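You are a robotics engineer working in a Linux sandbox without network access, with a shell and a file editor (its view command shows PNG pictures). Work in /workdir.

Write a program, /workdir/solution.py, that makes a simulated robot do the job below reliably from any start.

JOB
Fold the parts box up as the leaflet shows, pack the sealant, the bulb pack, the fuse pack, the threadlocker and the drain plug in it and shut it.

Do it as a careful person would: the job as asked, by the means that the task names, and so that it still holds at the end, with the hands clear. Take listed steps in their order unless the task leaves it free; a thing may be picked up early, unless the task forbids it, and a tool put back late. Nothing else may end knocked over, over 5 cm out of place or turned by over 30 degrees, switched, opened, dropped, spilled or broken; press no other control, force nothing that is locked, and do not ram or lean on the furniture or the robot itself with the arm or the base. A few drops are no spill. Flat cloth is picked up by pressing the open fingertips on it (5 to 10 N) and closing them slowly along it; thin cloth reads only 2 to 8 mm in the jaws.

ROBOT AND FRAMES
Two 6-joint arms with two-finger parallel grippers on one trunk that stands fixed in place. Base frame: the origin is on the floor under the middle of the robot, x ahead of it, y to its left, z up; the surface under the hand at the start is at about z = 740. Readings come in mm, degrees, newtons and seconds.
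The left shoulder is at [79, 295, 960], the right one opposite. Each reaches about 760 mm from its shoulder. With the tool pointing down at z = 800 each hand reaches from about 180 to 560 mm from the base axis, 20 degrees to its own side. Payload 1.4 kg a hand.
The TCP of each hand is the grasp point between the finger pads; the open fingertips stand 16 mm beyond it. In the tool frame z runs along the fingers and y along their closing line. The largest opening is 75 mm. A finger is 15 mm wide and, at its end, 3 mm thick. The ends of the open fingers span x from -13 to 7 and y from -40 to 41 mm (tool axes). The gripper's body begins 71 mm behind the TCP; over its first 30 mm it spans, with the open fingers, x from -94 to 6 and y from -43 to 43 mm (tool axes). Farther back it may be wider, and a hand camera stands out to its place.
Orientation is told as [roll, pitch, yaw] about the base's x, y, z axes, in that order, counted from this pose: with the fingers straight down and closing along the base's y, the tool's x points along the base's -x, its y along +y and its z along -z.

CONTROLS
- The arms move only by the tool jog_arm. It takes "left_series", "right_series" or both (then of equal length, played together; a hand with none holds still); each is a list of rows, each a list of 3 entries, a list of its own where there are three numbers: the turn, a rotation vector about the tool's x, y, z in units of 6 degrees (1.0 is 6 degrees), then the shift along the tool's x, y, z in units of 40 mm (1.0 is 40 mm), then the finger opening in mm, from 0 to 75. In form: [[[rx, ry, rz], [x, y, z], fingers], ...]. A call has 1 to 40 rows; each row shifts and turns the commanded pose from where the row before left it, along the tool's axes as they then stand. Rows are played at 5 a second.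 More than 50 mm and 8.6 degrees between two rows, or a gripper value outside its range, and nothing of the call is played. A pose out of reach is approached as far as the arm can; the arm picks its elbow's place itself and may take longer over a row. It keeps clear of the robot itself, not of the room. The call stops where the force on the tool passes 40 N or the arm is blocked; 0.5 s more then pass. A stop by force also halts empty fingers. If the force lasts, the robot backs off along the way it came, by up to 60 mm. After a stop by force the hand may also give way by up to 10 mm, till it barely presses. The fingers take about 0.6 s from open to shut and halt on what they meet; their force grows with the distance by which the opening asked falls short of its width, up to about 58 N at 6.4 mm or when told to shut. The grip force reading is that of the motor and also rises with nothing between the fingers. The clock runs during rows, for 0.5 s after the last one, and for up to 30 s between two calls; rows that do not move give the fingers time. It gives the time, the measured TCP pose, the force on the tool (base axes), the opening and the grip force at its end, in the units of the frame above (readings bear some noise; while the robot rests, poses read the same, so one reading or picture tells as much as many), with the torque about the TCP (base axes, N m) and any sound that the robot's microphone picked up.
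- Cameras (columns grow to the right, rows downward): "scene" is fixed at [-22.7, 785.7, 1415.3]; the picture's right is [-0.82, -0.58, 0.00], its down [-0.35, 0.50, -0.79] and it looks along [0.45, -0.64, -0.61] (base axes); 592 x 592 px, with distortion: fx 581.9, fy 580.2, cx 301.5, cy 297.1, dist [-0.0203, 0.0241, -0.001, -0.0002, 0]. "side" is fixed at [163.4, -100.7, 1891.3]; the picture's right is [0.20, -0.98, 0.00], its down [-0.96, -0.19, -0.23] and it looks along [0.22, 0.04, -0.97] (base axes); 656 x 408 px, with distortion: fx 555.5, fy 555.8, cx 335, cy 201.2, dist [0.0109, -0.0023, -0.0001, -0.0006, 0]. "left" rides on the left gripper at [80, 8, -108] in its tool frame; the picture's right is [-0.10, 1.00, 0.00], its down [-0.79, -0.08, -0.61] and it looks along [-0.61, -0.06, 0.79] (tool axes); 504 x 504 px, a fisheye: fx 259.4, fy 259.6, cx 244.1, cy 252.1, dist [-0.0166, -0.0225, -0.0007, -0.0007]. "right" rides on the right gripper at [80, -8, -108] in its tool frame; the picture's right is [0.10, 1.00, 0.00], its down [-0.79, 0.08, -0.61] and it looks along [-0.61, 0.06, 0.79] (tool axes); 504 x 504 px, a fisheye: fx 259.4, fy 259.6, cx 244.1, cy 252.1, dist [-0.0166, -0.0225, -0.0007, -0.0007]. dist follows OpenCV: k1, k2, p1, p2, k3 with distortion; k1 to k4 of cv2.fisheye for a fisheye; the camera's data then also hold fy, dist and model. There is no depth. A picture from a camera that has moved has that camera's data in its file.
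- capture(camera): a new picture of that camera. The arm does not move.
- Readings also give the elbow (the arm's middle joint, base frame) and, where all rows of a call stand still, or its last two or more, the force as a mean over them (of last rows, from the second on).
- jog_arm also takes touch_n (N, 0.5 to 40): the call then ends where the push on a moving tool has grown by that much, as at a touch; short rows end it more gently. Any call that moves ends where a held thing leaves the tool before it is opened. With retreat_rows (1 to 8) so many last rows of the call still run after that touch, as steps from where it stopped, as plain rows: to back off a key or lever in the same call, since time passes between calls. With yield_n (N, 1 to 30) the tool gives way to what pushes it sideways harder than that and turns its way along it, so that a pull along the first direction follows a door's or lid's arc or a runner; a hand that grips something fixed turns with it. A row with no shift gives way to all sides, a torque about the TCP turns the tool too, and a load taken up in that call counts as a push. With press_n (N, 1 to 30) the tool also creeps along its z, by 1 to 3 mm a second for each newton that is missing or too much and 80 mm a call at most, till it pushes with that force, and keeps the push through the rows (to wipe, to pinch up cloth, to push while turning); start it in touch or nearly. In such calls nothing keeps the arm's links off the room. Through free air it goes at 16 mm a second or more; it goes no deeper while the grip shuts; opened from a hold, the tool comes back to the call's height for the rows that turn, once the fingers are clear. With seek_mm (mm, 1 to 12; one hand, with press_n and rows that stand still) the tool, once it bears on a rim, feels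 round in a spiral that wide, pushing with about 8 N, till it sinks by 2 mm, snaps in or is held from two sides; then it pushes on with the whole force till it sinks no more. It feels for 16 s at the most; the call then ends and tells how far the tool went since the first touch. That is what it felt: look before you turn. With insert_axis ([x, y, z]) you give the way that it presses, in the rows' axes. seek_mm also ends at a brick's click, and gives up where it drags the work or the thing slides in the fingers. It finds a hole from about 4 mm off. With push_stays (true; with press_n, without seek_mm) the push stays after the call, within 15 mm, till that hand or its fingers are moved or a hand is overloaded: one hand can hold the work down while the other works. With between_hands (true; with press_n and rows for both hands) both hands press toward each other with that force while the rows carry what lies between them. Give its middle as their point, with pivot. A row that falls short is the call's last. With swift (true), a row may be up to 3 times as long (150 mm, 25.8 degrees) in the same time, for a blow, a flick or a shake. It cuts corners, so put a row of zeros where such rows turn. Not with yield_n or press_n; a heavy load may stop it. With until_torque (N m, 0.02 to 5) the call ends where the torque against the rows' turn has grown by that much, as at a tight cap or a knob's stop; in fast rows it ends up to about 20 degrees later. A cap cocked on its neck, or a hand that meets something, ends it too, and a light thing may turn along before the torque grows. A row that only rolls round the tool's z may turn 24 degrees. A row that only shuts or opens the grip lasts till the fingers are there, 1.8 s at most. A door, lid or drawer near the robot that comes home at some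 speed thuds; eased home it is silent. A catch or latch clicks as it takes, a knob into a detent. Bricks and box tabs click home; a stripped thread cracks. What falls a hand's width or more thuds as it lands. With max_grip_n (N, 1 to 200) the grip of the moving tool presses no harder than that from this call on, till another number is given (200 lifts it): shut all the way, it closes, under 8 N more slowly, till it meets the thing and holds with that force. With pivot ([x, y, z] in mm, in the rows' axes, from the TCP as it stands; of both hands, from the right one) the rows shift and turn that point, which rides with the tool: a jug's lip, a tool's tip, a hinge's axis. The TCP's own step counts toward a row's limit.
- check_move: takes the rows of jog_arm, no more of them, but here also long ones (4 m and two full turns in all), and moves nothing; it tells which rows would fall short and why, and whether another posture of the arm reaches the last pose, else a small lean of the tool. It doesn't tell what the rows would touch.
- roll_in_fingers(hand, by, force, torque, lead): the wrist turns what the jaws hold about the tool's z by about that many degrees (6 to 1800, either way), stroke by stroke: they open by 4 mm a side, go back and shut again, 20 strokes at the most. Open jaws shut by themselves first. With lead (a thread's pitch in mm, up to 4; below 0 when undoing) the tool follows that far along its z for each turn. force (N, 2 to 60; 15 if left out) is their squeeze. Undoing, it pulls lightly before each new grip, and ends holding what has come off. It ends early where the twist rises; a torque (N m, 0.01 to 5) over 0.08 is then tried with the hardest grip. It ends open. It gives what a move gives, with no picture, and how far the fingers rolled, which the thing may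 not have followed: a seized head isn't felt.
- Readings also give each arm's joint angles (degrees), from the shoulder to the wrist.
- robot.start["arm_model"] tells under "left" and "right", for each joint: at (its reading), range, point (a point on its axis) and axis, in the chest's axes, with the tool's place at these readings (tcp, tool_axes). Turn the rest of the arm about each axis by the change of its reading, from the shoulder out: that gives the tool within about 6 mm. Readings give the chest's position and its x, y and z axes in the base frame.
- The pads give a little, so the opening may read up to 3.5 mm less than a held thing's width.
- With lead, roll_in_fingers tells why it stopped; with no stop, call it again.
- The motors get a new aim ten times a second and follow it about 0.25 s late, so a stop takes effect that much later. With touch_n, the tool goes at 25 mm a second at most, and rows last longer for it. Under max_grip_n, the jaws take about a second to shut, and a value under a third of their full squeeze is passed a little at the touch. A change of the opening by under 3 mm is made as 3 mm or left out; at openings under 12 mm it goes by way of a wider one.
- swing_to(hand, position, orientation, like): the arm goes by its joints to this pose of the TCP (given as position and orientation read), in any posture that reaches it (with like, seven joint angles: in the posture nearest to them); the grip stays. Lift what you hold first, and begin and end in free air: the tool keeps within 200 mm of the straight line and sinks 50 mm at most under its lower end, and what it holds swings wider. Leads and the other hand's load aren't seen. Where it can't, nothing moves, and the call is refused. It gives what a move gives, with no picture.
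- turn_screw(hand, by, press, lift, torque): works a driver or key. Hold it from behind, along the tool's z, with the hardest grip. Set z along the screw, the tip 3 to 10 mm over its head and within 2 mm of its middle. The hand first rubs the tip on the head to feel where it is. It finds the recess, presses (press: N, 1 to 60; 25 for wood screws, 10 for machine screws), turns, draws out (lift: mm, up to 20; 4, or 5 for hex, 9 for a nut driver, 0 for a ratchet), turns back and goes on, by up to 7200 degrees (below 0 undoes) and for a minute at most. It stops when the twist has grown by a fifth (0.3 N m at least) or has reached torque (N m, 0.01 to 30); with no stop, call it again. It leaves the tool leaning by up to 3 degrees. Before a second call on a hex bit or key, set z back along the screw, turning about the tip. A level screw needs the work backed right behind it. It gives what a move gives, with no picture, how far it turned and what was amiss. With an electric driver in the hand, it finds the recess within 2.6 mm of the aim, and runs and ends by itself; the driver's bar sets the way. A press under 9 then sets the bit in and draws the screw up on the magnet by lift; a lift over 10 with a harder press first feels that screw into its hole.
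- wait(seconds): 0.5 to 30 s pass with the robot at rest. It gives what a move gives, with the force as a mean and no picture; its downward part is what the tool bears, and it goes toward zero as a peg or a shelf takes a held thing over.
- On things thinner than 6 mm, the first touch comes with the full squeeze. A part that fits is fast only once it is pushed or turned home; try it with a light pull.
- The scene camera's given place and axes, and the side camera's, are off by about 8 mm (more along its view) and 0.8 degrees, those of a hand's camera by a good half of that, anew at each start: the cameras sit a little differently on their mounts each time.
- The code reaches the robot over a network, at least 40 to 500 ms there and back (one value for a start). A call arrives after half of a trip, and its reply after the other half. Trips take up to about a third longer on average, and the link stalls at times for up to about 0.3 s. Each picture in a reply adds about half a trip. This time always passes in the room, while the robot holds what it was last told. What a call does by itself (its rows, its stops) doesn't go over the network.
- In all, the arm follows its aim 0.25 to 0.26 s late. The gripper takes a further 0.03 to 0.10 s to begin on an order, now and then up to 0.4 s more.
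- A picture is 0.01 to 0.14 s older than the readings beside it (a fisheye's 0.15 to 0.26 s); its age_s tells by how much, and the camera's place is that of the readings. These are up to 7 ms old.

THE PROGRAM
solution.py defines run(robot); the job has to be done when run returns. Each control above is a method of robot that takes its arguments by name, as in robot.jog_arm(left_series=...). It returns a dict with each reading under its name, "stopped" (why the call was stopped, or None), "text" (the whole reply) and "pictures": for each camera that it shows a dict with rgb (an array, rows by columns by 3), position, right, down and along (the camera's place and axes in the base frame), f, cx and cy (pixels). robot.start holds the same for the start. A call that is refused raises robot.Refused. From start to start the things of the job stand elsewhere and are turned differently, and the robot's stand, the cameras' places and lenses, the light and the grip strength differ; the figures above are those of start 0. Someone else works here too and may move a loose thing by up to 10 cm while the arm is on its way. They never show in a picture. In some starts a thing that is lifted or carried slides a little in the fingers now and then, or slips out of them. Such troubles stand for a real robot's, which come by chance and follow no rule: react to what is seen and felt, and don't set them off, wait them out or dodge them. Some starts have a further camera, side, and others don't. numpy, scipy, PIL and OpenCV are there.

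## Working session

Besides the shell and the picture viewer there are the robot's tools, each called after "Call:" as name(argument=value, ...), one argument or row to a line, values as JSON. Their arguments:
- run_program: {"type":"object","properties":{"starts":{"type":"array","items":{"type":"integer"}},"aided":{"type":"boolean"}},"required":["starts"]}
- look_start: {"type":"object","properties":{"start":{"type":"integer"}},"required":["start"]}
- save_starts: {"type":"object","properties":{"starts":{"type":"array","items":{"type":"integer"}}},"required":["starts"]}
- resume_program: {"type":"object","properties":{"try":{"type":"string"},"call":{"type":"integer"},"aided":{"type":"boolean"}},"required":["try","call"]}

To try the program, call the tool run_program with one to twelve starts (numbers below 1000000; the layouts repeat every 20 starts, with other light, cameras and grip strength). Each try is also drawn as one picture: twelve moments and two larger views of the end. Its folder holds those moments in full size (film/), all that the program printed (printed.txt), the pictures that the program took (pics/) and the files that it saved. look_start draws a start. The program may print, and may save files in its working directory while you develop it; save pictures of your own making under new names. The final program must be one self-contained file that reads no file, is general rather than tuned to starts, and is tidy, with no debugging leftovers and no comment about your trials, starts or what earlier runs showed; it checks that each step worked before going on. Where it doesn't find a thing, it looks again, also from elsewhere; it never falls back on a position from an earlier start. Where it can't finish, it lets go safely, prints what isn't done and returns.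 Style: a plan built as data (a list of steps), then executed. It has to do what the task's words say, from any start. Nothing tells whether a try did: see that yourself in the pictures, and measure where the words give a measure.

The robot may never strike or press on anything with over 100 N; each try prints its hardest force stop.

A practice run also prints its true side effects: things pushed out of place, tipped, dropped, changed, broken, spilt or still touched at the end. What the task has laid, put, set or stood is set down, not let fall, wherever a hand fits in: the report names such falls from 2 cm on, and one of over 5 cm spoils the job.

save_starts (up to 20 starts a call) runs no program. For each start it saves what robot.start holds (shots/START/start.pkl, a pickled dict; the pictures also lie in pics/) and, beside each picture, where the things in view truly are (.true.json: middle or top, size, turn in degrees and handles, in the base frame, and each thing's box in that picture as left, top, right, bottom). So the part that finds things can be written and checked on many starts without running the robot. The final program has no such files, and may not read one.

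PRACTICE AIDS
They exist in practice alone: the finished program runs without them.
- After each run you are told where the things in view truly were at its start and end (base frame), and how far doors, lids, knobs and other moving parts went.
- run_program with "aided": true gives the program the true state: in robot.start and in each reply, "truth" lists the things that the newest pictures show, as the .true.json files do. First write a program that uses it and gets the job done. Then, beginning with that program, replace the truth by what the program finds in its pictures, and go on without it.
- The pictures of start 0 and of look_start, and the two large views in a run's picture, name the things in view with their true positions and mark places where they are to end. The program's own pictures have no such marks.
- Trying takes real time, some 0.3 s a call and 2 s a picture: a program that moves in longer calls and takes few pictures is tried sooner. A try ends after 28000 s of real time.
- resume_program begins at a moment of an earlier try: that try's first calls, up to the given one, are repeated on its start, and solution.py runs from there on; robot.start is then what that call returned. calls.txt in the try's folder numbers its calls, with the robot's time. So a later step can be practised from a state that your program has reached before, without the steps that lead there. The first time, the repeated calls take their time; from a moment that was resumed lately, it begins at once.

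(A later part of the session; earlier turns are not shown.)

```bash
cd /workdir && cat dev/ex2.py && cat src/p8*.py && cat dev/dj.py && cat dev/ed.py
```

```text
from dj import *
def peek(job,tag,cams=('scene',)):
    tap=job.bench.hands.robot;g={}
    for c in cams:
        r=tap.capture(camera=c);g.update({t['name'][10:]:t['now'] for t in r['truth'] if 'now' in t})
    a=job.folder.front;f=apply(inverse(job.bench.box.pose)@a.pose,[fingertip(1,a.width),fingertip(-1,a.width)])
    note(tag,{short(TN.get(n,n)):r1(v) for n,v in g.items() if n in('wall top','inner wall','front wall')},f[0,1:].round(1),f[1,1:].round(1),'w',a.width,'F',r1(a.force))
def rolled(job,along=32,last=245):
    self=job.folder;arm=self.front
    def prongs(point, roll, opening, force=(0, 0)):
        at = fingertip(1, opening)
        return self.way(hand_pose(point, 0, 0, roll, at), opening, (0, *force), at)
    def pushing(facing):
        wall = np.interp(facing, (first, max(160, first + 50)), (rest, 91))
        roll, inward, down = (np.interp(facing, (140, 160, 180, 215, 245), values) for values in ((45, 42, 28, 5, 0), (3, 5, 5, 4, 2), (1, 2, 3, 4, 3)))
        point = self.on_inner_wall(wall, facing - wall, along + np.interp(facing, (200, 245), (0, 6)))
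        outside = -83.5 - 48 * cos_sin(wall)[0] - 20 * (facing < 135)
        return prongs(point, roll, min(75, (point[1] - outside) / cos_sin(roll)[0]), (inward, -down))
    rest = self.box.angles["front wall"];first = rest + self.box.angles["inner wall"]
    touch = self.on_inner_wall(rest, first - rest, along)
    self.bench.approach(arm, lambda: prongs(touch + vec(0, -45, 25), 45, 50))
    self.bench.move(arm, prongs(touch + vec(0, -14, 2), 45, 50), step=15)
    self.hands.track(arm, map(pushing, np.arange(last, first + 5, -17)[::-1]), step=6, times=2, within=4)
    return prongs
def squeezing(self,roll, opening, down, height=7, command=0):
    at = fingertip(-1, opening)
    pose = about(vec(0, -83, 53), X, min(0, roll + 5)) @ hand_pose((0, -83, height), 0, 0, max(roll, -5), at)
    return self.way(pose, command, (0, 0, -down), at)
def peek2(job,tag,cam='left'):
    tap=job.bench.hands.robot;r=tap.capture(camera=cam);g={t['name'][10:]:t for t in r['truth'] if 'now' in t}
    T=Box(job.bench.box.pose);truth_into(T,r['truth'])
    a=job.folder.front;f=apply(inverse(T.pose)@a.pose,[fingertip(1,a.width),fingertip(-1,a.width)])
    note(tag,{short(n):r1(g[n]['now']) for n in('front wall','wall top','inner wall') if n in g},'box',T.pose[:2,3].round(1),f[0,1:].round(1),f[1,1:].round(1),'w',a.width,'F',r1(a.force))
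def crack_iw(job,behind=16,press=27,grip=17,inward=.14,stops=(6,12,18,27,39,54),pitch=15,along=-20,tilt=3.5):
    self=job.folder;arm=self.front;name='inner wall';yaw=0
    panel = PANELS[name];out, axis = panel.outward, fold_axis(name);span = panel.length + behind
    inner = -np.sign(rz(yaw)[:, 1] @ out);point = panel.hinge + abs(axis) * along - behind * out + Z * (CARD / 2 - 1)
    def rolled(by, opening, height=0, force=0, command=None):
        at = fingertip(inner, opening) + vec(6 * (pitch > 0), 0, 0)
        pose = about(point, axis, by - tilt) @ hand_pose(point, yaw, pitch, at=at)
        return self.way(shifted(pose, Z * height), opening if command is None else command, -force * (Z + inward * out), at)
    wide, tight = min(75, span + 7), span - 3
    self.bench.approach(arm, lambda: rolled(6, wide, 35))
    self.bench.move(arm, rolled(6, wide, 9), step=20)
    self.bench.move(arm, rolled(4, wide), rolled(0, wide, force=press), step=4);peek2(job,'press')
    self.bench.move(arm, rolled(0, tight, force=press, command=0), still=4, max_grip_n=grip);peek2(job,'grip');last=0
    for angle in stops:
        self.bench.move(arm, *(rolled(by, tight, force=press, command=0) for by in np.arange(last+3, angle + 1, 3)), step=12);last=angle;peek2(job,angle)
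    self.bench.move(arm, rolled(angle, tight, force=press, command=wide), rolled(angle, wide), rolled(angle - 10, wide, 50),step=15, still=2, max_grip_n=200);peek2(job,'end')
def wall_top(job,x=-5,pitch=30,deep=1,facing=135,grip=200):
    self=job.folder;arm=self.front;P=lambda t:peek(job,t,('scene','left'))
    def held(wall, facing, opening=0, drawn=0, force=(0,0,0)):
        crease = apply(panel_frames(FLAT | {"front wall": wall})["front wall"], (x, -134.4, CARD/2))
        return self.way(about(crease, X, 90 - facing) @ hand_pose(crease + (drawn - deep) * Z, 0, pitch, 0, HEEL), opening, force,HEEL)
    rest=self.box.angles['front wall'];first=rest+self.box.angles['inner wall']
    self.bench.approach(arm,lambda:held(rest,first,24,80))
    self.bench.move(arm,held(rest,first,24,15),step=15)
    self.hands.track(arm,[held(rest,first,24)],within=1.5,times=2);P('in')
    self.bench.move(arm,held(rest,first),still=4,max_grip_n=grip);P('grip')
    for s in (.5,1):
        self.bench.move(arm,*(held(rest+(90-rest)*u,first+(facing-first)*u) for u in np.linspace(s-.5,s,5)[1:]),rotation=7.5,still=2);P(s)
    self.bench.move(arm,held(70,100),held(52,75),rotation=7.5,step=10)
    self.bench.move(arm,held(52,75,24),held(52,75,24,80),step=15,max_grip_n=200,still=2);P('out')
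    self.bench.measure(arm,{"front wall": (0, 80), "inner wall": (0, 60)})
# ---------------------------------------------------------------- the plan

# How the idle hand holds the box: what takes hold, what lets go, and the arguments of the former.
Hold = namedtuple("Hold", "take free how")
GRIPPING_FRONT = Hold(Folder.grip_front, Folder.ungrip_front, ())
PRESSING_FRONT = Hold(Folder.press_front, Folder.free_front, ())
ON_FLOOR, ON_FRONT_WALL, ON_LID, BESIDE_WINGS, BESIDE_FLAP = (
    Hold(Folder.press_card, Folder.raise_hand, spot) for spot in ((0, 60), (-15, -124, 45), (0, 235), (0, 135, 30), (0, 158, 38)))

# A step of folding: `spans` bounds the creases that are measured after it, `least` has the angles that they
# must then have kept, `station` names where the box is to lie, and `back` is how many steps to go back on a failure.
Fold = namedtuple("Fold", "title action hand how hold spans least station back", defaults=(None, 0))
Chore = namedtuple("Chore", "title action how", defaults=((),))


def crack(hand, name, **how):
    return Fold(f"break the crease of the {name}", Folder.break_crease, hand, dict(how, name=name), None,
                {name: (-2, 50)}, {name: 10}, "near" if "near" in name else "far")


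def side(end, **how):
    name, ears = f"{end} side", {f"{end} {which} ear": (-70, 10) for which in ("front", "back")}
    how = dict(name=name, along=-55, yaw=90, pitch=38, peak=156, press=19, dwell=15, **how)
    return Fold(f"fold up the {name}", Folder.fold_over, "front", how, ON_FLOOR, {name: (5, 125)} | ears, {name: 90}, end)


def ear(hand, end, hold, peak, pitch=0):
    name = f"{end} {hand} ear"
    return Fold(f"turn in the {name}", Folder.fold_ear, hand, dict(side=end, end=hand, peak=peak, dwell=3, pitch=pitch), hold,
                {name: (-60, 120)}, {name: 78})


def wing(end, **how):
    name = f"{end} wing"
    how = dict(name=name, along=25, yaw=-90, pitch=38, peak=162, press=15, dwell=1, **how)
    return Fold(f"fold up the {name}", Folder.fold_over, "back", how, BESIDE_WINGS, {name: (5, 130)}, {name: 90}, end)


ROLLED = {"front wall": (20, 100), "inner wall": (0, 185)}
SHUT = {"back wall": (20, 100), "lid": (0, 105)}
PLAN = [
    Chore("look round", "look_round"),
    Chore("make room and bring the blank near", "settle"),
    crack("front", "inner wall", along=-20, yaw=0, pitch=15, angle=54),
    crack("front", "far side", along=-60, yaw=90, pitch=15),
    crack("back", "far wing", along=10, yaw=-90),
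    crack("back", "flap", along=0, yaw=0),
    side("far"),
    crack("back", "near wing", along=10, yaw=-90, angle=42, inward=0.25),
    crack("front", "near side", along=-60, yaw=90, angle=42, inward=0.27),
    side("near", opening=74, roll=3),
    ear("back", "far", ON_FRONT_WALL, 156, 15),
    ear("back", "near", ON_FRONT_WALL, 156),
    ear("front", "far", ON_LID, 152, 10),
    ear("front", "near", ON_LID, 152),
    Fold("raise the front wall", Folder.raise_front, "front", {}, ON_LID,
         {"front wall": (0, 80), "inner wall": (0, 60)}, {"front wall": 35}),
    Fold("roll the inner wall over the ears", Folder.roll_front, "front", {}, ON_LID, ROLLED, {"front wall": 80, "inner wall": 160}),
    Fold("press the tabs home", Folder.press_tabs, "front", {}, ON_LID, ROLLED, {"front wall": 80, "inner wall": 160}, back=1),
    wing("near", opening=66),
    wing("far"),
    Fold("fold up the flap", Folder.fold_over, "back",
         dict(name="flap", along=0, yaw=0, pitch=15, peak=120, press=18, dwell=1, roll=-25, opening=30), BESIDE_FLAP,
         {"flap": (5, 110)}, {"flap": 55}, "near"),
    *(Chore(f"pack the {name}", "pack", (name,)) for name in KINDS),
    Fold("lift the lid", Folder.lift_lid, "back", {}, GRIPPING_FRONT, {"back wall": (0, 45), "lid": (-15, 20)}, {"back wall": 7}),
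    Fold("fold up the back wall", Folder.raise_back, "back", {}, GRIPPING_FRONT,
         {"back wall": (5, 85), "lid": (-10, 40)}, {"back wall": 28}),
    Fold("shut the lid", Folder.shut_lid, "back", {}, PRESSING_FRONT, SHUT, {"back wall": 82, "lid": 84}),
    Fold("see that it stays shut", Folder.stand_clear, "back", {}, None, SHUT, {"back wall": 82, "lid": 84}, back=1),
]


class Job:
    """Works through a plan; each step is checked, and tried again if it did not do."""

    def __init__(self, robot):
        self.bench = Bench(robot)
        self.folder = self.packer = None
        self.holder, self.hold = None, None
        self.unmeasured = {}                            # creases that have been worked on but not seen since

    def look_round(self):
        self.bench.survey()
        self.folder = Folder(self.bench)
        self.packer = Packer(self.bench, self.folder.stations["near"])

    def settle(self):
        """Brings the box to its station."""
        self.let_go()
        self.packer.make_room()
        for _ in range(3):
            if self.folder.astray() > 5:
                self.folder.slide_to_station()
        if self.folder.astray() > 15:
            raise Trouble("the box does not come to its place")

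    def pack(self, name):
        self.let_go()
        self.packer.pack(name)

    def let_go(self):
        holder, hold = self.holder, self.hold
        self.holder, self.hold = None, None
        if hold:
            hold.free(self.folder, holder)

    def fold(self, step):
        arm = self.folder.arms[step.hand]
        idle = self.bench.hands.other(arm)
        if self.unmeasured:
            raise Trouble("it is not known how the box stands")
        self.folder.station = self.folder.stations.get(step.station, self.folder.station)
        if self.folder.astray() > 30 or step.station and not self.folder.at_station():
            self.settle()
        if (self.holder, self.hold) != (idle, step.hold):
            self.let_go()
            self.bench.go_to(arm if step.hold else idle, *PARKED)
            if step.hold:
                step.hold.take(self.folder, idle, *step.hold.how)
                self.holder, self.hold = idle, step.hold
        step.action(self.folder, arm, **step.how)

    def recover(self):
        """Frees both hands after something has gone wrong."""
        for arm in sorted(self.bench.arms.values(), key=lambda arm: arm is self.holder):
            try:
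                self.let_go() if arm is self.holder else self.bench.back_off(arm)
            except Trouble as trouble:
                print(f"The {arm.name} hand is not free yet: {trouble}.")

    def attempt(self, step):
        """Tries a step once and tells whether it is done."""
        try:
            self.fold(step) if isinstance(step, Fold) else getattr(self, step.action)(*step.how)
        except Trouble as trouble:
            print(f"While trying to {step.title}: {trouble}.")
            self.recover()
            if isinstance(step, Chore):
                return False
        return isinstance(step, Chore) or self.has_kept(step)

    def has_kept(self, step):
        """Measures the creases of a step; if they fall short, once more from above."""
        arm, self.unmeasured = self.folder.arms[step.hand], step.spans
        try:
            for again in (False, True):
                if again:
                    self.bench.look_down_on_box(arm)
                self.bench.measure(arm, step.spans)
                self.unmeasured = {}
                if all(self.bench.box.angles[name] >= least for name, least in step.least.items()):
                    return True
        except Trouble as trouble:
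            print(f"After trying to {step.title}: {trouble}.")
        return False

    def work(self, plan, index=0):
        """Gives the steps that could not be done."""
        failures = [0] * len(plan)
        while index < len(plan) and failures[index] < 4:
            if self.attempt(plan[index]):
                index += 1
            else:
                failures[index] += 1
                index -= getattr(plan[index], "back", 0) * (failures[index] < 4)
        return plan[index:]

    def finish(self):
        self.recover()
        for arm in self.bench.arms.values():
            try:
                self.bench.go_to(arm, *PARKED)
            except Trouble as trouble:
                print(f"The {arm.name} hand stays where it is: {trouble}.")


def run(robot):
    job = Job(robot)
    left = job.work(PLAN)
    job.finish()
    print("Not done: " + "; ".join(step.title for step in left) if left else "The box is folded, packed and shut.")
"""development wrapper: logs, truth comparison, resume, dry runs"""
from lib import *
import glob,copy,traceback,time,builtins
import lib
NOTES=[]
def note(*a): NOTES.append(' '.join(str(x) for x in a))
def r1(v): return np.round(v).astype(int).tolist() if np.ndim(v) else int(round(v))
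class Tap2(Tap):
    def __init__(s,r): super().__init__(r);s.truth={};s.fresh={};s.base=0;s.clock=0
    def __getattr__(s,n):
        def f(**k):
            r=getattr(s.r,n)(**k);s.clock=r.get('clock',s.clock)
            q={a:b for a,b in r.items() if a!='text'}
            if n=='capture':
                q['pictures']={c:dict(p,rgb=cv2.imencode('.jpg',p['rgb'],[1,97,cv2.IMWRITE_JPEG_SAMPLING_FACTOR,cv2.IMWRITE_JPEG_SAMPLING_FACTOR_444])[1]) for c,p in r['pictures'].items()}
                s.fresh={t['name']:t for t in r.get('truth',[])};s.truth.update(s.fresh)
            fr=[f'{f.name}:{f.lineno}' for f in traceback.extract_stack() if f.name not in('move','travel','f','play','track','<module>')][-1]
            s.log.append((n,dict(k,at=fr,extra=s.extra() if s.extra else None),q))
            if r.get('heard'): note('   SOUND',s.n,r['heard'])
            if r.get('stopped'): note('   STOP',s.n,fr,r['stopped'][:150])
            return r
        return f
    @property
    def n(s): return s.base+len(s.log)-1
def sees(self,view,spans,f=Bench.sees_box):
    tap=self.hands.robot;fits=[];fb=lib.fit_box
    lib.fit_box=lambda *a,**k:fits.append(fb(*a,**k)) or fits[-1]
    before=Box(self.box.pose,dict(self.box.angles))
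    try: ok=f(self,view,spans)
    finally: lib.fit_box=fb
    F=fits[-1];T=Box(self.box.pose);got=truth_into(T,tap.fresh.values());e=F.box.pose[:2,3]-T.pose[:2,3]
    tap.log[-1][1].update(before=before,spans=spans,after=F.box,ok=ok)
    bad=[n for n in got if n in spans or abs(got[n]-F.box.angles[n])>5]
    if spans or not ok or bad or norm(e)>3.5:
        note(f"  #{tap.n} {'ok' if ok else 'NO'} {F.found}/{F.share:.2f}",*(['e',r1(e)] if norm(e)>2.5 else []),*[f"{short(n)}{F.box.angles[n]:.0f}"+(f"({got[n]:.0f})" if n in got else '')+(f"~{F.doubt[n]:.0f}" if F.doubt.get(n,0)>3 else '') for n in HINGED if n in spans or n in bad])
    return ok
def spot(self,name,views,grid,f=Bench.spot):
    tap=self.hands.robot;q=[];st=lib.search_thing
    lib.search_thing=lambda *a,**k:q.append(st(*a,**k)) or q[-1]
    try: ok=f(self,name,views,grid)
    finally: lib.search_thing=st
    t=tap.truth.get(name);o=f"  #{tap.n} {name[:4]} {q[0][0]:.2f}"
    if ok:
        P=self.things[name];o+=f" at {r1(P[:2,3])}"
        if t: o+=f" e{r1(P[:2,3]-apply(frame(rz(t['yaw']),t['centre']),(KINDS[name].grip,0,0))[:2])} {wrapped(heading(P)-t['yaw'],180) if name!='drain plug' else 0:.0f}"
    elif t: o+=f" MISSED {r1(t['centre'])}"
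    if len(views)<3 or not ok: note(o)
    return ok
class DJ(Job):
    def attempt(s,step):
        tap=s.bench.hands.robot;i=PLAN.index(step)
        if not isinstance(tap.r,Fake):
            s.bench.hands.robot=None;hold=s.hold;s.hold=[k for k,v in vars(lib).items() if v is hold and k.isupper()][0] if hold else None
            s.states=None;st=pickle.dumps(s);s.bench.hands.robot=tap;s.hold=hold;STATES[tap.n]=(i,st)
        b=s.bench.box
        note(f"[{i}] @{tap.n} t{tap.clock:.0f} {step.title}",*([r1(b.pose[:2,3]),r1(wrapped(heading(b.pose),180))] if b else []))
        ok=super().attempt(step)
        if step.title=='look round' and ok: note('  stand',r1(s.bench.fixtures[0].pose[:2,3]) if s.bench.fixtures[0].pose is not None else None,'edge',s.bench.table_edge,'station',r1(s.folder.station[:2,3]),{n[:4]:r1(p[:2,3]) for n,p in s.bench.things.items()})
        if not ok: note('  FAILED');FAILS.append(i)
        return ok
STATES={};FAILS=[]
def dev_run(robot,stop=None,resume=None,plan=None,finish=True):
    Bench.sees_box=sees;Bench.spot=spot;tap=Tap2(robot);index=0
    lib.print=lambda *a:note('  !',*a)
    if resume:
        run,call=resume;index,st=pickle.load(open(glob.glob(f'/workdir/runs/{run}')[0]+'/states.pkl','rb'))[call];job=pickle.loads(st);job.bench.hands.robot=tap
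        job.hold=getattr(lib,job.hold) if job.hold else None;tap.base=call
    else: job=DJ(tap)
    b=job.bench
    tap.extra=lambda:dict(arms={h:{k:getattr(a,k) for k in('sent','aim','lean','errors','read','width','opening','told_camera')} for h,a in b.arms.items()},box=b.box and Box(b.box.pose.copy(),dict(b.box.angles)),things=dict(b.things))
    left=None
    try:
        left=job.work(PLAN[:stop],index) if plan is None else plan(job)
        if finish: job.finish()
    except Exception: note(traceback.format_exc()[-900:]);print(NOTES[-1])
    finally:
        open('notes.txt','w').write('\n'.join(NOTES)+'\n');pickle.dump((tap.base,tap.log),open('log2.pkl','wb'));pickle.dump(STATES,open('states.pkl','wb'))
        print('fails',FAILS,'left',left and left[0].title,'t',round(tap.clock))
import glob
def sub(part,a,b,n=1):
    p=glob.glob(f'/workdir/src/{part}_*.py')[0] if not part.startswith('/') else part;s=open(p).read()
    assert s.count(a)>=1,(part,a[:60]);assert n is None or s.count(a)==n,(part,s.count(a),a[:60])
    open(p,'w').write(s.replace(a,b))
def cut(part,a,z,b):
    """replaces from a up to (not including) z"""
    p=glob.glob(f'/workdir/src/{part}_*.py')[0] if not part.startswith('/') else part;s=open(p).read()
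    i=s.index(a);j=s.index(z,i+1);open(p,'w').write(s[:i]+b+s[j:])
```

```bash
cd /workdir && cat src/p2*.py src/p4_*.py
```

```text
# ---------------------------------------------------------------- the parts box
# Its frame lies on the table under the middle of the floor panel, with y toward the lid and x away
# from the robot. The frame is a mirrored one where the lid lies to the robot's right.

CARD = 2.8
Panel = namedtuple("Panel", "parent hinge outward length outline")


def both_halves(half):
    return half + [(-x, y) for x, y in reversed(half)]


def make_panels():
    panels = {}

    def add(name, parent, hinge, outward, length, outline):
        panels[name] = Panel(parent, vec(*hinge, CARD / 2), outward, length, np.array(outline, float))

    add("floor", None, (0, 0), Y, 0, both_halves([(101.5, -81.5), (101.5, 81.6)]))
    add("front wall", "floor", (0, -81.5), -Y, 52.9, both_halves([(102.7, -81.5), (102.7, -134.4)]))
    add("wall top", "front wall", (0, -134.4), -Y, 6.9, both_halves([(99.4, -134.4), (99.4, -141.3)]))
    add("inner wall", "wall top", (0, -141.3), -Y, 50.9, both_halves(
        [(99.4, -141.3), (95.5, -192.2), (71.5, -192.2), (71.5, -195.2), (38.5, -195.2), (38.5, -192.2)]))
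    add("back wall", "floor", (0, 81.6), Y, 53.0, both_halves([(101.8, 81.6), (101.8, 134.6)]))
    add("lid", "back wall", (0, 134.6), Y, 153.9, both_halves([(97.9, 134.6), (97.9, 288.0)]))
    add("flap", "lid", (0, 288.5), Y, 44.8, both_halves([(93.3, 288.5), (81.1, 333.3)]))
    for name, s in (("far", 1), ("near", -1)):
        add(f"{name} side", "floor", (101.5 * s, 0), X * s, 53.4,
            [(101.5 * s, -78.5), (154.9 * s, -78.5), (154.9 * s, 78.5), (101.5 * s, 78.5)])
        for end, e in (("front", -1), ("back", 1)):
            ear = [(104.8, 78.2), (153.1, 78.2), (153.1, 119), (143, 138.2), (104.8, 138.2)]
            add(f"{name} {end} ear", f"{name} side", (129 * s, 78.2 * e), Y * e, 60.0,
                [(x * s, y * e) for x, y in ear])
        wing = [(97, 141.2), (105.4, 142.9), (115.9, 149.5), (125.5, 160), (134.8, 175), (142.9, 190.9),
                (142.9, 265), (98.8, 282.1), (97, 282.1)]
        add(f"{name} wing", "lid", (97 * s, 228), X * s, 45.9, [(x * s, y) for x, y in wing])
    return panels


PANELS = make_panels()
HINGED = [name for name in PANELS if name not in ("floor", "wall top")]
FLAT = dict.fromkeys(HINGED, 0.0)


def fold_axis(name):
    return np.cross(PANELS[name].outward, Z)


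def panel_frames(angles):
    """For each panel, the move from its place in the flat blank to its place at these fold angles.

    The inner wall's angle counts from the front wall; the narrow wall top between them takes a share of it.
    """
    top = np.interp(angles["inner wall"], (15, 90, 155, 180), (0, 12, 25, 88))
    angles = angles | {"wall top": top, "inner wall": angles["inner wall"] - top}
    frames = {"floor": np.eye(4)}
    for name, panel in list(PANELS.items())[1:]:
        frames[name] = frames[panel.parent] @ about(panel.hinge, fold_axis(name), angles[name])
    return frames


def inside_outline(points, outline):
    """Which of the points (n, 2) lie within the outline."""
    a, b = outline, np.roll(outline, -1, axis=0)
    x, y = points[:, :1], points[:, 1:2]
    rise = np.where(b[:, 1] == a[:, 1], 1e-9, b[:, 1] - a[:, 1])
    crossed = ((a[:, 1] > y) != (b[:, 1] > y)) & (x < a[:, 0] + (y - a[:, 1]) * (b[:, 0] - a[:, 0]) / rise)
    return crossed.sum(axis=1) % 2 == 1


def gaps_to_panel(balls, name, pose):
    """Each ball's distance from one panel whose flat place is moved by `pose`."""
    local = apply(inverse(pose), balls[:, :3])
    a = PANELS[name].outline
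    edge = np.roll(a, -1, axis=0) - a
    offset = local[:, None, :2] - a
    along = np.clip((offset * edge).sum(axis=2) / (edge * edge).sum(axis=1), 0, 1)
    beside = np.linalg.norm(offset - along[..., None] * edge, axis=2).min(axis=1)
    beside[inside_outline(local[:, :2], a)] = 0
    return np.hypot(beside, np.maximum(0, abs(local[:, 2] - CARD / 2) - CARD / 2)) - balls[:, 3]


class Box:
    """What is known of the parts box: its frame and the angle of each crease."""

    def __init__(self, pose, angles=None):
        self.pose = pose
        self.angles = angles or dict(FLAT)

    @property
    def mirrored(self):
        return np.linalg.det(self.pose[:3, :3]) < 0

    def frames(self):
        return self.pose @ np.array(list(panel_frames(self.angles).values()))

    def tool_pose(self, local):
        """A hand's pose in the box's frame, told in the base frame."""
        return self.pose @ local @ (MIRROR if self.mirrored else np.eye(4))

    def gap(self, balls):
        return min(gaps_to_panel(balls, name, T).min() for name, T in zip(PANELS, self.frames()))


# ---------------------------------------------------------------- moving the arms

# A waypoint: the true pose, the opening, the force to put on the work at the tool's point `at`,
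# and a set-off of the joints on top of that.
Way = namedtuple("Way", "pose opening force at trim", defaults=(None, (0, 0, 0), fingertip(), 0))
ROW_LIMIT = (48, 8.3)
NO_BALLS = np.zeros((0, 4))
FRICTION = vec(0.27, 0.64, 0.64, 0.5, 0.5, 0.35)        # how far each joint trails its command


def read_pose(reply, name):
    roll, pitch, yaw = reply[name + "_orientation"]
    return frame(rz(yaw) @ ry(pitch) @ rx(roll) @ FINGERS_DOWN, reply[name + "_position"])


class Arm:
    """One arm. Its joints are soft, so each command is set off for friction and for the force wanted."""

    def __init__(self, name, reply):
        self.name, self.side = name, SIDE[name]
        self.told_camera = inverse(read_pose(reply, name)) @ camera_pose(reply["pictures"][name])
        self.usual = joints_for(self.side, frame(FINGERS_DOWN, (345, 295 * self.side, 935)))[0]
        self.set_errors(np.zeros(15))
        self.heading = np.zeros(6)                      # which way each joint last went
        self.lean = np.zeros(6)                         # joint set-off that makes the force
        self.opening = 75.0
        self.load = NO_BALLS                            # balls round what it carries, in the tool frame
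        self.note(reply)
        self.sent = read_pose(reply, name)
        self.aim = self.pose

    def set_errors(self, errors):
        """Takes the joints' offsets, the camera's on its mount and the tool's shift in the usual posture."""
        self.errors, self.offsets, self.camera = errors, errors[:6], self.told_camera @ small_move(errors[6:12])
        self.root = errors[12:] + (forward(self.side, self.usual) - forward(self.side, self.usual + self.offsets))[:3, 3]

    def note(self, reply):
        self.read = joints_for(self.side, read_pose(reply, self.name))[0]
        self.force = np.array(reply[self.name + "_contact_force"])
        self.width = reply[self.name + "_grip_width"]

    def pose_at(self, q):
        return shifted(forward(self.side, q), self.root)

    def balls_at(self, q, opening):
        return arm_balls(self.side, q, opening) + (*self.root, 0)

    @property
    def pose(self):
        return self.pose_at(self.read + self.offsets)

    def balls(self):
        return self.balls_at(self.read + self.offsets, self.width)

    def room_at_chest(self, q):
        """How far the arm stays from where the robot, going by its own readings, would stop it."""
        balls = arm_balls(self.side, q - self.offsets, 0)[FINGER_BALL_COUNT:]
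        return min(gap_to_block(balls[:9], *CHEST_PLATE) - 30, gap_to_block(balls[9:], *CHEST_PLATE) - 18)

    def reach(self, pose):
        """The true joint angles for a pose, and how far they stay from their ends."""
        return joints_for(self.side, shifted(pose, -self.root))

    def miss(self, way):
        return norm(apply(self.pose, way.at) - apply(way.pose, way.at))

    def joints(self, pose):
        q, margin = self.reach(pose)
        if margin < 0.5:
            raise Trouble(f"the {self.name} arm does not reach {np.round(pose[:3, 3])}")
        return q

    def commands(self, ways, step, rotation):
        """The poses and openings to command along the waypoints; the arm's aim moves on to the last one."""
        aim, lean, opening, heading, last = self.aim, self.lean, self.opening, self.heading, self.sent
        previous, commands = self.reach(aim)[0] + lean, []
        for way in ways:
            torque = jacobian(self.side, self.joints(way.pose), way.at).T @ np.asarray(way.force, float)
            new_lean = np.degrees(torque / JOINT_STIFFNESS) + way.trim
            new_opening = opening if way.opening is None else min(75, way.opening)
            if new_opening > opening and opening == self.opening < self.width - 4:
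                opening = max(new_opening, self.width)  # out of a grip the fingers open at once
            count = max(steps_between(aim, way.pose, step, rotation), math.ceil(abs(new_lean - lean).max() / 2.5))
            for k, pose in enumerate(between(aim, way.pose, count, way.at), 1):
                q = self.joints(pose) + lean + (new_lean - lean) * k / count
                heading = np.clip(heading + (q - previous) / 0.15, -1, 1)
                previous = q
                command = np.clip(q - self.offsets + heading * FRICTION, *(JOINT_RANGE + (1, -1)).T)
                command[2] = max(command[2], ELBOW_BEND + 12)
                target = forward(self.side, command)
                fingers = float(opening + (new_opening - opening) * k / count)
                commands += [(part, fingers) for part in between(last, target, steps_between(last, target, *ROW_LIMIT))]
                last = target
            aim, lean, opening = way.pose, new_lean, new_opening
        self.aim, self.lean, self.opening, self.heading = aim, lean, opening, heading
        return commands or [(last, float(opening))]

    def way_back(self, pose, fingers):
        return [(part, float(fingers)) for part in between(self.sent, pose, steps_between(self.sent, pose, 20, 4))]

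    def row(self, pose, fingers):
        move, self.sent = inverse(self.sent) @ pose, pose
        return [(turn_of(move[:3, :3]) / 6).tolist(), (move[:3, 3] / 40).tolist(), fingers]


class Hands:
    """Both arms and the link to the robot."""

    def __init__(self, robot):
        self.robot = robot
        self.arms = {name: Arm(name, robot.start) for name in SIDE}
        self.heard = ""

    def other(self, arm):
        return self.arms["left" if arm.name == "right" else "right"]

    def note(self, reply):
        for arm in self.arms.values():
            arm.note(reply)
        self.heard += str(reply.get("heard") or "")

    def play(self, queues, **options):
        """Plays up to 40 commands an arm. Gives why it was cut short, if it was."""
        series = {arm.name + "_series": [arm.row(*command) for command in queue] for arm, queue in queues.items()}
        try:
            reply = self.robot.jog_arm(**series, **options)
            short = next((str(reply[key]) for key in reply if "out of reach" in key), None)
        except self.robot.Refused as refusal:
            reply, short = self.robot.wait(seconds=0.5), str(refusal)
        self.note(reply)
        if reply["stopped"]:                            # the robot now aims both arms at where they are
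            pressing = {arm: arm.sent for arm in self.arms.values() if arm not in queues and arm.lean.any()}
            for arm in self.arms.values():
                arm.sent = read_pose(reply, arm.name)
            for arm, wanted in pressing.items():
                self.play({arm: arm.way_back(wanted, arm.opening)})
        elif short:
            for arm in queues:
                self.aim_anew(arm, reply)
        return reply["stopped"] or short

    def aim_anew(self, arm, reply):
        """Has the robot aim an arm at where it is, so that the next rows start from a known pose."""
        arm.sent = read_pose(reply, arm.name)
        with suppress(self.robot.Refused):
            self.robot.swing_to(hand=arm.name, position=reply[arm.name + "_position"],
                                orientation=reply[arm.name + "_orientation"])

    def move(self, paths, step=8.0, rotation=5.0, still=0, **options):
        """Takes each arm along its waypoints, `step` mm a row, then stands for `still` rows."""
        queues = {arm: arm.commands(ways, step, rotation) for arm, ways in paths.items()}
        while any(queues.values()):
            count = max(map(len, queues.values())) + still
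            queues, still = {arm: queue + queue[-1:] * (count - len(queue)) for arm, queue in queues.items()}, 0
            why = self.play({arm: queue[:40] for arm, queue in queues.items()}, **options)
            row = re.search(r"row (\d+)", why or "")
            if not why:
                queues = {arm: queue[40:] for arm, queue in queues.items()}
            elif "left the tool" in why and row and not any(len(arm.load) for arm in queues):
                done = int(row[1])
                queues = {arm: arm.way_back(*queue[done - 1]) + queue[done:] for arm, queue in queues.items()}
            else:
                for arm in queues:
                    arm.aim, arm.lean, arm.heading = arm.pose, np.zeros(6), np.zeros(6)
                raise Trouble(f"a move was cut short: {why}")

    def track(self, arm, ways, within=2.5, times=3, trim=0, **options):
        """Goes from waypoint to waypoint and works off what the arm falls short of each; gives the set-off reached."""
        for way in ways:
            for _ in range(times):
                self.move({arm: [way._replace(trim=trim)]}, **options)
                trim = trim + 0.8 * (arm.joints(way.pose) - arm.read - arm.offsets)
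                if arm.miss(way) < within:
                    break
        return trim
```

```bash
cd /workdir && cat src/p5*.py src/p7*.py
```

```text
# ---------------------------------------------------------------- the work place

Block = namedtuple("Block", "low high pose")
POSE_LEEWAY = (12, 12, 1.5, 0.4, 0.4, 2.5)

# Places to look from, for the left hand: the fingertips' x, y and height, then yaw, pitch and roll.
PARKED = (330, 330, 200, 0, 0, 0)
LOOKOUT = (290, 330, 215, 0, 22, 0)
TOUR = [(300, 400, 190, 20, 30, 0), (280, 120, 220, 0, 22, 0), (410, 160, 170, 80, -20, -20), (400, 0, 130, 75, 20, -45),
        (410, 40, 130, -25, 15, 35), (370, 80, 120, -45, 30, -45), (360, 190, 120, -60, 30, 25),
        (380, 60, 180, -80, -10, 40), (410, 80, 120, -90, 20, -15)]
SECOND_TOUR = [(340, 480, 200, 45, 25, 0), (420, 400, 190, 10, 25, 0), (400, 260, 220, 0, 15, 0), (360, 130, 220, -30, 15, 0)]
UNSEEN = [Block(vec(520, -350, 740), vec(900, 350, 860), None), Block(vec(560, -350, 740), vec(900, 350, 1030), None)]


def looking(arm, x, y, height, yaw, pitch, roll):
    return hand_pose((x, y * arm.side, TABLE + height), yaw * arm.side, pitch, roll * arm.side)


def stand_blocks(pose):
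    return [Block(vec(-4, -STAND_HALF, 0), vec(160, STAND_HALF, 12), pose),
            Block(vec(0, -STAND_HALF, 0), vec(120, STAND_HALF, STAND_LENGTH), pose @ frame(ry(STAND_LEAN), (8, 0, 0)))]


def thing_block(name, pose):
    kind = KINDS[name]
    half = vec(kind.length / 2 + abs(kind.grip), kind.width / 2, 0)
    return Block(-half, half + kind.height * Z, pose)


def carried(balls, pose):
    return np.c_[apply(pose, balls[:, :3]), balls[:, 3]]


class Bench:
    """The hands together with what is known of the things round them."""

    def __init__(self, robot):
        self.hands = Hands(robot)
        self.arms = self.hands.arms
        self.box = None
        self.fixtures = UNSEEN                          # blocks to keep off
        self.table_edge = 0.0
        self.things = {}                                # the pose of each, with its origin under the place to grip
        self.random = np.random.default_rng(1)

    # ---- moving

    def gap_to_things(self, balls, but=None):
        return min((gap_to_block(balls, *thing_block(name, pose)) for name, pose in self.things.items() if name != but),
                   default=999)

    def gap_to_fixtures(self, balls):
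        return min(gap_to_block(balls, *block) for block in self.fixtures)

    def room(self, arm, q, opening):
        """How much more room than needed the arm has: to the other arm, the chest, the table and the rest."""
        balls = np.vstack([carried(arm.load, arm.pose_at(q)), arm.balls_at(q, opening)])
        hand = balls[:len(arm.load) + HAND_BALL_COUNT + 4]
        lowest = (hand[:, 2] - hand[:, 3]).min() - TABLE
        return vec(gap_to_balls(balls, self.hands.other(arm).balls()) - 28, arm.room_at_chest(q) - 6,
                   lowest - 25, self.gap_to_fixtures(balls) - 22, self.gap_to_things(hand) - 14 if lowest < 50 else 99,
                   self.box.gap(hand) - 22 if self.box and lowest < 290 else 99)

    def route(self, arm, goal, opening):
        """Joint angles that lead to the goal without touching anything."""
        start = arm.reach(arm.aim)[0]
        need = np.minimum(0, np.minimum(self.room(arm, start, opening), self.room(arm, goal, opening)) - 3)

        def line(a, b):
            return np.linspace(a, b, int(abs(a - b).max() / 3.5) + 2)[1:]

        def moved(q, shift):
            return joints_for(arm.side, shifted(forward(arm.side, q), shift))

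        def clear(q, shift=np.zeros(3)):
            q, margin = moved(q, shift)
            return margin > 0.5 and (self.room(arm, q, opening) >= need).all()

        def free(*corners):
            return all(clear(q) for a, b in zip(corners, corners[1:]) for q in self.random.permutation(line(a, b)))

        def drawn_off(q, reach):
            drawn, margin = moved(q, self.random.normal(vec(0, 0.3 * arm.side, 0.7) * reach, 0.4 * reach))
            return drawn if margin > 1 and free(q, drawn) else q

        straight = [start, *line(start, goal)]
        lifts = [next((lift for lift in range(0, 90, 8) if clear(q, lift * Z)), 0) for q in straight]
        hopping = [moved(q, max(lifts[max(0, k - 1):k + 2]) * Z)[0] for k, q in enumerate(straight)] + [goal]
        if free(start, *hopping):
            return hopping
        for attempt in range(120):
            first, last = (drawn_off(q, 50 + 2 * attempt) for q in (start, goal))
            if free(first, last):
                return np.vstack([line(start, first), line(first, last), line(last, goal)])
        raise Trouble(f"the {arm.name} arm has no free way to {np.round(arm.pose_at(goal)[:3, 3])}")

    def travel(self, arm, way, still=0, step=45):
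        """A quick move through free air."""
        opening = arm.opening if way.opening is None else way.opening
        route = [arm.reach(arm.aim)[0], *self.route(arm, arm.joints(way.pose), max(opening, arm.opening, arm.width))]
        ways = [Way(arm.pose_at(q), way.opening) for last, q in zip(route, route[1:]) if norm(q - last) > 0.01]
        self.hands.move({arm: ways or [way]}, step=step, rotation=8, still=still)

    def move(self, arm, *ways, **options):
        self.hands.move({arm: ways}, **options)

    def go_to(self, arm, *place):
        pose = looking(arm, *place)
        if norm(pose - arm.aim) > 1:
            self.travel(arm, Way(pose, 14), still=2)

    def back_off(self, arm):
        """Takes off any force, lets go, and draws the fingers out along their length."""
        here = arm.pose
        if arm.lean.any():
            self.move(arm, Way(arm.aim))
        self.move(arm, Way(arm.aim, min(75, arm.width + 12) if arm.opening < arm.width else None), still=2, max_grip_n=200)
        arm.load = NO_BALLS
        if self.room(arm, arm.reach(here)[0], arm.width).min() < 0:
            outs = [shifted(here, far * unit(lift * Z - here[:3, 2])) for far in (70, 50, 30, 15) for lift in (0, 1, 9)]
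            self.move(arm, *[Way(out) for out in outs if self.leeway(arm, out, arm.opening) > -6][:1], step=12)

    def leeway(self, arm, pose, opening):
        """How far a pose stays within the arm's reach and off chest, fixtures and table (below 0: not enough)."""
        q, margin = arm.reach(pose)
        if margin < 0:
            return 2 * margin - 8
        balls = arm.balls_at(q, opening)
        lowest = (balls[:, 2] - balls[:, 3])[FINGER_BALL_COUNT:].min() - TABLE
        return min(2 * margin - 8, arm.room_at_chest(q) - 2, self.gap_to_fixtures(balls) - 8, lowest - 10)

    # ---- looking

    def shoot(self, arm):
        picture = self.hands.robot.capture(camera=arm.name)["pictures"][arm.name]
        arm.read = joints_for(arm.side, camera_pose(picture) @ inverse(arm.told_camera))[0]
        return Shot(arm, picture, {each: (each.read, each.width) for each in self.arms.values()})

    def tour(self, places):
        """Each hand in turn takes a picture from each of the places."""
        shots, arms = [], sorted(self.arms.values(), key=lambda arm: -abs(arm.pose[1, 3]))
        for arm in arms:
            self.go_to(arm, *LOOKOUT)
        for arm in arms:
            for place in [*places, LOOKOUT]:
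                self.go_to(arm, *place)
                shots.append(self.shoot(arm))
        return shots

    def survey(self):
        """Finds the flat blank, learns from it where the hands truly are, and finds all the rest."""
        shots = []
        for places in (TOUR, SECOND_TOUR):
            shots += self.tour(places)
            box = search_box(Box(frame(None, (0, 0, TABLE))), high_views(shots), range(0, 360, 4))
            box.pose = box.pose @ np.diag([np.sign(box.pose[0, 0]), 1, 1, 1])
            if len(calibrate(list(self.arms.values()), shots, box)) >= 0.6 * len(shots):
                break
        else:
            raise Trouble("the flat parts box is not to be seen")
        views = list(map(view_of, shots))
        stand = find_stand(views)
        self.box, self.table_edge = box, find_table_edge(views)
        self.fixtures = UNSEEN if stand is None else stand_blocks(stand)
        for name in KINDS:
            if not self.spot(name, high_views(shots), FAR_TABLE):
                shots += self.tour(SECOND_TOUR)
                if not self.spot(name, high_views(shots), FAR_TABLE):
                    raise Trouble(f"the {name} is not to be seen")

    def spot(self, name, views, grid):
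        """Looks for a thing in the views and notes its pose. Tells whether it was found."""
        taken = [(pose[:3, 3], KINDS[other].width / 2 + 18) for other, pose in self.things.items() if other != name]
        quality, pose = search_thing(KINDS[name], views, grid, taken)
        if quality > 0.35:
            self.things[name] = pose @ frame(None, KINDS[name].grip * X)
        return quality > 0.35

    def sees_box(self, view, spans):
        """Corrects the box's place and creases by a view; `spans` bounds the creases that may have changed much."""
        box = Box(self.box.pose, self.box.angles | {name: np.mean(span) for name, span in spans.items()})
        leeway = {name: 3 for name in HINGED if abs(box.angles[name]) > 5} | dict.fromkeys(spans, 15) | {"pose": POSE_LEEWAY}
        box = fit_box(box, view, leeway).box
        for name in list(spans) * min(2, len(spans)):
            box.angles[name] = search_crease(box, view, name, *spans[name])
        fit = fit_box(box, view, leeway, (5, 4, 3))
        if fit.found < 20 or fit.share < 0.6 or any(fit.doubt[name] > 8 for name in spans):
            return False
        yaw = heading(fit.box.pose @ inverse(self.box.pose))
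        self.box.pose = frame(rz(yaw) @ self.box.pose[:3, :3], (*fit.box.pose[:2, 3], TABLE))
        self.box.angles = fit.box.angles
        return True

    def look_down_on_box(self, arm, aside=False):
        x, y = self.box.pose[:2, 3] * (1, arm.side)
        over = placed(self.box.frames(), RIM_PANEL, RIM_POINT)[:, 2].max() - TABLE
        place = (x + 10, y + 110, 200, -25, 5, 0) if aside else (x, y + 20, 160, -70, 15, 0)
        self.go_to(arm, np.clip(place[0], 330, 420), np.clip(place[1], -20, 300), max(place[2], over + 40), *place[3:])

    def measure(self, arm, spans):
        """Looks at the box from where the hand is, and from elsewhere if that is not clear."""
        if self.sees_box(view_of(self.shoot(arm)), spans):
            return
        views, known = [], self.box.pose
        for aside in (False, True):
            self.look_down_on_box(arm, aside)
            views.append(view_of(self.shoot(arm)))
            if self.sees_box(views[-1], spans):
                return
        self.box.pose = search_box(self.box, views, range(-40, 41, 3)).pose
        if not any(self.sees_box(view, spans) for view in views):
            self.box.pose = known
            raise Trouble("the box does not look as it should")

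    def approach(self, arm, way_of):
        """Travels to a waypoint that goes by the box's place, and checks that place from there."""
        before = self.box.pose[:3, 3]
        self.travel(arm, way_of(), still=2)
        self.measure(arm, {})
        if norm(self.box.pose[:3, 3] - before) > 25:
            raise Trouble("the box has been moved")
        if norm(way_of().pose - arm.aim) > 4:
            self.travel(arm, way_of())


# ---------------------------------------------------------------- moving the things

# Each thing's place on the box's floor: x, y and the way its length points.
SLOTS = {"sealant": (-13, 53, 0), "bulb pack": (-1, -21, 90), "fuse pack": (-56, -17, 0),
         "threadlocker": (51, 5, 90), "drain plug": (-50, 21, 90)}
WORK_ROOM = corners_of((-190, -310, 0), (190, 430, 0))  # what the hands need round the box, in its frame
PAD = vec(-1, 0, 8)
LIFT, USUAL_PITCH = 34, 18
Carry = namedtuple("Carry", "arm pitch roll pick place")


class Packer:
    """Picks the things up and sets them down, out of the way or in the box."""

    def __init__(self, bench, station):
        self.bench, self.box, self.things, self.station = bench, bench.box, bench.things, station

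    def slot(self, name):
        x, y, yaw = SLOTS[name]
        return self.box.tool_pose(frame(rz(yaw), (x, y, CARD)))

    def in_box(self, pose):
        return (abs(apply(inverse(self.box.pose), pose[:3, 3])[:2]) < (99, 78)).all()

    def above(self, pose):
        """How high a thing is lifted from there."""
        return 2 * LIFT if self.in_box(pose) else LIFT

    def opening(self, name, pose):
        return KINDS[name].width + (9 if self.in_box(pose) else 24)

    # ---- choosing how to hold a thing

    def grip(self, arm, name, pose, pitch, roll):
        """The hand's pose on a thing, from the side that leaves it the most room, and how much that is."""
        kind, opening, idle = KINDS[name], self.opening(name, pose), self.bench.hands.other(arm)
        parked = idle.balls_at(idle.joints(looking(idle, *PARKED)), 14)
        c, s = cos_sin(pitch)
        height = 3.5 + 8 * c + 7 * abs(s) + abs(cos_sin(roll)[1]) * opening / 2

        def ease(hand):
            least = min(self.bench.leeway(arm, shifted(hand, rise * Z), opening) for rise in (0, self.above(pose) + 15))
            if least < -20:
                return least
            balls = arm.balls_at(arm.reach(hand)[0], opening)
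            gap = min(self.box.gap(balls[:HAND_BALL_COUNT]), self.bench.gap_to_things(balls[:HAND_BALL_COUNT], name))
            return min(least, 2 * gap + 2, gap_to_balls(balls, parked) - 25)

        yaws = range(0, 360, 180 if kind.length > kind.width else 30)
        return max(((ease(hand), hand) for hand in (pose @ hand_pose(height * Z, yaw, pitch, roll, PAD) for yaw in yaws)),
                   key=lambda grip: grip[0])

    def picks(self, name):
        """All ways to pick a thing up: what each costs, the room it leaves, and the beginning of a carry."""
        picks = []
        for arm in self.bench.arms.values():
            for pitch in range(-30, 55, 6):
                for roll in (0, -8, 8):
                    ease, hand = self.grip(arm, name, self.things[name], pitch, roll)
                    cost = abs(pitch - USUAL_PITCH) / 12 + abs(roll) / 2 + (arm.side * hand[1, 3] < 0)
                    picks.append((cost, ease, Carry(arm, pitch, roll, hand, None)))
        return [pick for pick in picks if pick[1] > 0]

    def best_carry(self, name, picks, goal):
        """The best of the picks with which the thing can also be set down at the goal, or None."""
        best, chosen = -np.inf, None
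        for cost, ease, carry in sorted(picks, key=lambda pick: pick[0]):
            if min(8, ease) - cost > best:
                there, hand = self.grip(carry.arm, name, goal, carry.pitch, carry.roll)
                if there > 0 and min(8, ease, there) - cost > best:
                    best, chosen = min(8, ease, there) - cost, carry._replace(place=hand)
        return chosen

    def gap_to_work(self, name, pose):
        """How far a thing lies from where the blank is, will be slid and will be folded."""
        blank = apply(self.box.pose, RIM_POINT * 1.06)
        hull = cv2.convexHull(np.float32(np.vstack([blank, apply(self.station, WORK_ROOM)])[:, :2]))
        corners = apply(pose, corners_of(*thing_block(name, pose)[:2]))
        return min(-cv2.pointPolygonTest(hull, tuple(corner[:2]), True) for corner in corners)

    def balls_of(self, name, pose):
        low, high, _ = thing_block(name, pose)
        ends = [vec(max(0, high[0] - 11), y, 0) for y in (11 - high[1], high[1] - 11)]
        return carried(np.vstack([beads(end * (-1, 1, 1) + 11 * Z, end + 11 * Z, 5, 11) for end in ends]), pose)

    def parking_places(self, name):
        """Free places off the work, handy to pick from, the nearest first."""
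        here = self.things[name][:3, 3]
        points = [vec(x, y * side, TABLE) for x in range(int(max(290, self.bench.table_edge + 65)), 570, 15)
                  for y in range(340, 506, 15) for side in (1, -1)]
        for point in sorted(points, key=lambda point: norm(point - here)):
            arm = self.bench.arms["left" if point[1] > 0 else "right"]
            for yaw in (0, 25 * arm.side):
                pose = frame(rz(yaw), point)
                balls = self.balls_of(name, pose)
                if (self.gap_to_work(name, pose) > 8 and self.bench.gap_to_things(balls, name) > 26
                        and self.bench.gap_to_fixtures(balls) > 40 and self.grip(arm, name, pose, USUAL_PITCH, 0)[0] > 6):
                    yield pose

    # ---- doing it

    def look_for(self, arm, name):
        """Finds a thing again: from where the hand is, from higher up, and then from all round."""
        bench, here = self.bench, self.things[name][:3, 3]
        near = Grid(here[:2] - 150, here[:2] + 150, 2.5)
        views = [view_of(bench.shoot(arm))]
        if bench.spot(name, views, near):
            return
        bench.go_to(arm, np.clip(here[0] - 30, 300, 420), np.clip(here[1] * arm.side, 60, 460), 190, 0, 25, 0)
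        views.append(view_of(bench.shoot(arm)))
        if not (bench.spot(name, views[1:], near) or bench.spot(name, high_views(bench.tour(SECOND_TOUR)), FAR_TABLE)):
            raise Trouble(f"the {name} is not to be seen")

    def go_over(self, arm, name, hand):
        """Brings the hand over the thing and looks. Gives how the thing lies off the place where it was thought to be."""
        known = self.things[name]
        self.bench.go_to(self.bench.hands.other(arm), *PARKED)
        over = shifted(hand, (self.above(known) + 15) * Z)
        self.bench.travel(arm, Way(over, self.opening(name, known) + 12), still=2)
        self.look_for(arm, name)
        yaw = wrapped(heading(self.things[name]) - heading(known), 180) * (KINDS[name].length > KINDS[name].width)
        self.things[name] = frame(rz(yaw) @ known[:3, :3], self.things[name][:3, 3])
        if norm(over - arm.aim) > 1 or norm(self.things[name] - known) > 12 or abs(yaw) > 12:
            return None
        return self.things[name] @ inverse(known) @ hand

    def carry(self, name, carry, goal):
        """Takes the thing to the goal. Tells whether it did: it may not have been where it was thought to be."""
        bench, arm, kind = self.bench, carry.arm, KINDS[name]
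        pick = self.go_over(arm, name, carry.pick)
        if pick is None:
            return False
        start, wide = self.things[name], self.opening(name, self.things[name])
        trim = bench.hands.track(arm, [Way(shifted(pick, 24 * Z), wide)], step=15, times=2, within=2)
        bench.move(arm, Way(pick, trim=trim / 2), step=8)
        bench.move(arm, Way(pick, 0, trim=trim / 2), still=4, max_grip_n=10)
        self.check_grip(arm, name)
        arm.load = carried(self.balls_of(name, self.things.pop(name)), inverse(pick))
        try:
            bench.move(arm, Way(shifted(pick, self.above(start) * Z)), step=10)
            bench.travel(arm, Way(shifted(carry.place, self.above(goal) * Z)), step=25)
            self.check_grip(arm, name)
            bench.move(arm, Way(shifted(carry.place, 20 * Z)), step=10)
            bench.move(arm, Way(carry.place, force=-1.5 * Z), step=5, still=1)
        finally:
            where = arm.pose @ inverse(pick) @ start
            self.things[name] = frame(rz(heading(where)), (*where[:2, 3], TABLE + CARD * self.in_box(where)))
        arm.load = NO_BALLS
        bench.move(arm, Way(carry.place, self.opening(name, goal)), still=2, max_grip_n=200)
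        bench.move(arm, Way(shifted(carry.place, (self.above(goal) + 15) * Z)), step=15, still=2)
        return True

    @staticmethod
    def check_grip(arm, name):
        if not -9 < arm.width - KINDS[name].width < 4:
            raise Trouble(f"the {name} is not rightly in the fingers")

    def draw_nearer(self, name, far=60):
        """Presses on a thing that can't be gripped where it lies and slides it toward the arm."""
        pose, bench = self.things[name], self.bench
        arm = bench.arms["left" if pose[1, 3] > 0 else "right"]
        out = pose[:2, 3] - (60, 300 * arm.side)
        yaw, top = math.degrees(math.atan2(out[1], out[0])), pose[:3, 3] + KINDS[name].height * Z

        def ease(hand):
            return min(8, *(bench.leeway(arm, shifted(hand, rise * Z), 14) for rise in (0, self.above(pose) + 15)))

        def room(shift):
            balls = np.vstack([self.balls_of(name, shifted(pose, shift * share + 8 * Z)) for share in (0.3, 0.6, 1)])
            return min(12, bench.gap_to_things(balls, name), bench.gap_to_fixtures(balls), 3 * self.box.gap(balls),
                       12 + ease(shifted(hand, shift)), balls[:, 0].min() - bench.table_edge, 560 - abs(balls[:, 1]).max())

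        hand = max((hand_pose(top, yaw + aside, pitch, at=HEEL) for aside in (0, -30, 30) for pitch in (*range(18, 67, 6), 0, -15, -30)), key=ease)
        shift = max((rz(yaw + aside) @ X * -far for aside in (0, 25, -25, 50, -50, 90, -90, 135, -135, 180)), key=room)
        hand = self.go_over(arm, name, hand)
        if hand is not None:
            bench.move(arm, Way(shifted(hand, 10 * Z), 10), step=15)
            bench.move(arm, Way(hand), Way(hand, None, -6 * Z, HEEL), step=4)
            bench.move(arm, Way(shifted(hand, shift), None, 3 * unit(shift) - 6 * Z, HEEL), step=6)
            bench.move(arm, Way(arm.aim), Way(shifted(arm.aim, 40 * Z)), step=12, still=2)
            self.things[name] = shifted(self.things[name], shift)
            self.look_for(arm, name)

    def set_aside(self, name, picks):
        """Brings a thing a step nearer to a handy place."""
        for _, place in zip(range(12 * bool(picks)), self.parking_places(name)):
            if carry := self.best_carry(name, picks, place):
                if self.carry(name, carry, place):
                    self.look_for(carry.arm, name)
                return
        self.draw_nearer(name)

    def in_the_way(self):
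        return [name for name, pose in self.things.items() if not self.in_box(pose) and self.gap_to_work(name, pose) < 0]

    def make_room(self):
        """Sets aside what lies in the way of the folding."""
        for _ in range(12):
            options = [(name, self.picks(name)) for name in self.in_the_way()]
            if options:
                self.set_aside(*max(options, key=lambda option: len(option[1])))

    def pack(self, name):
        for _ in range(6):
            picks = self.picks(name)
            carry = self.best_carry(name, picks, self.slot(name))
            if not carry:
                self.set_aside(name, picks)
            elif self.carry(name, carry, self.slot(name)):
                self.bench.measure(carry.arm, {})
                return
```

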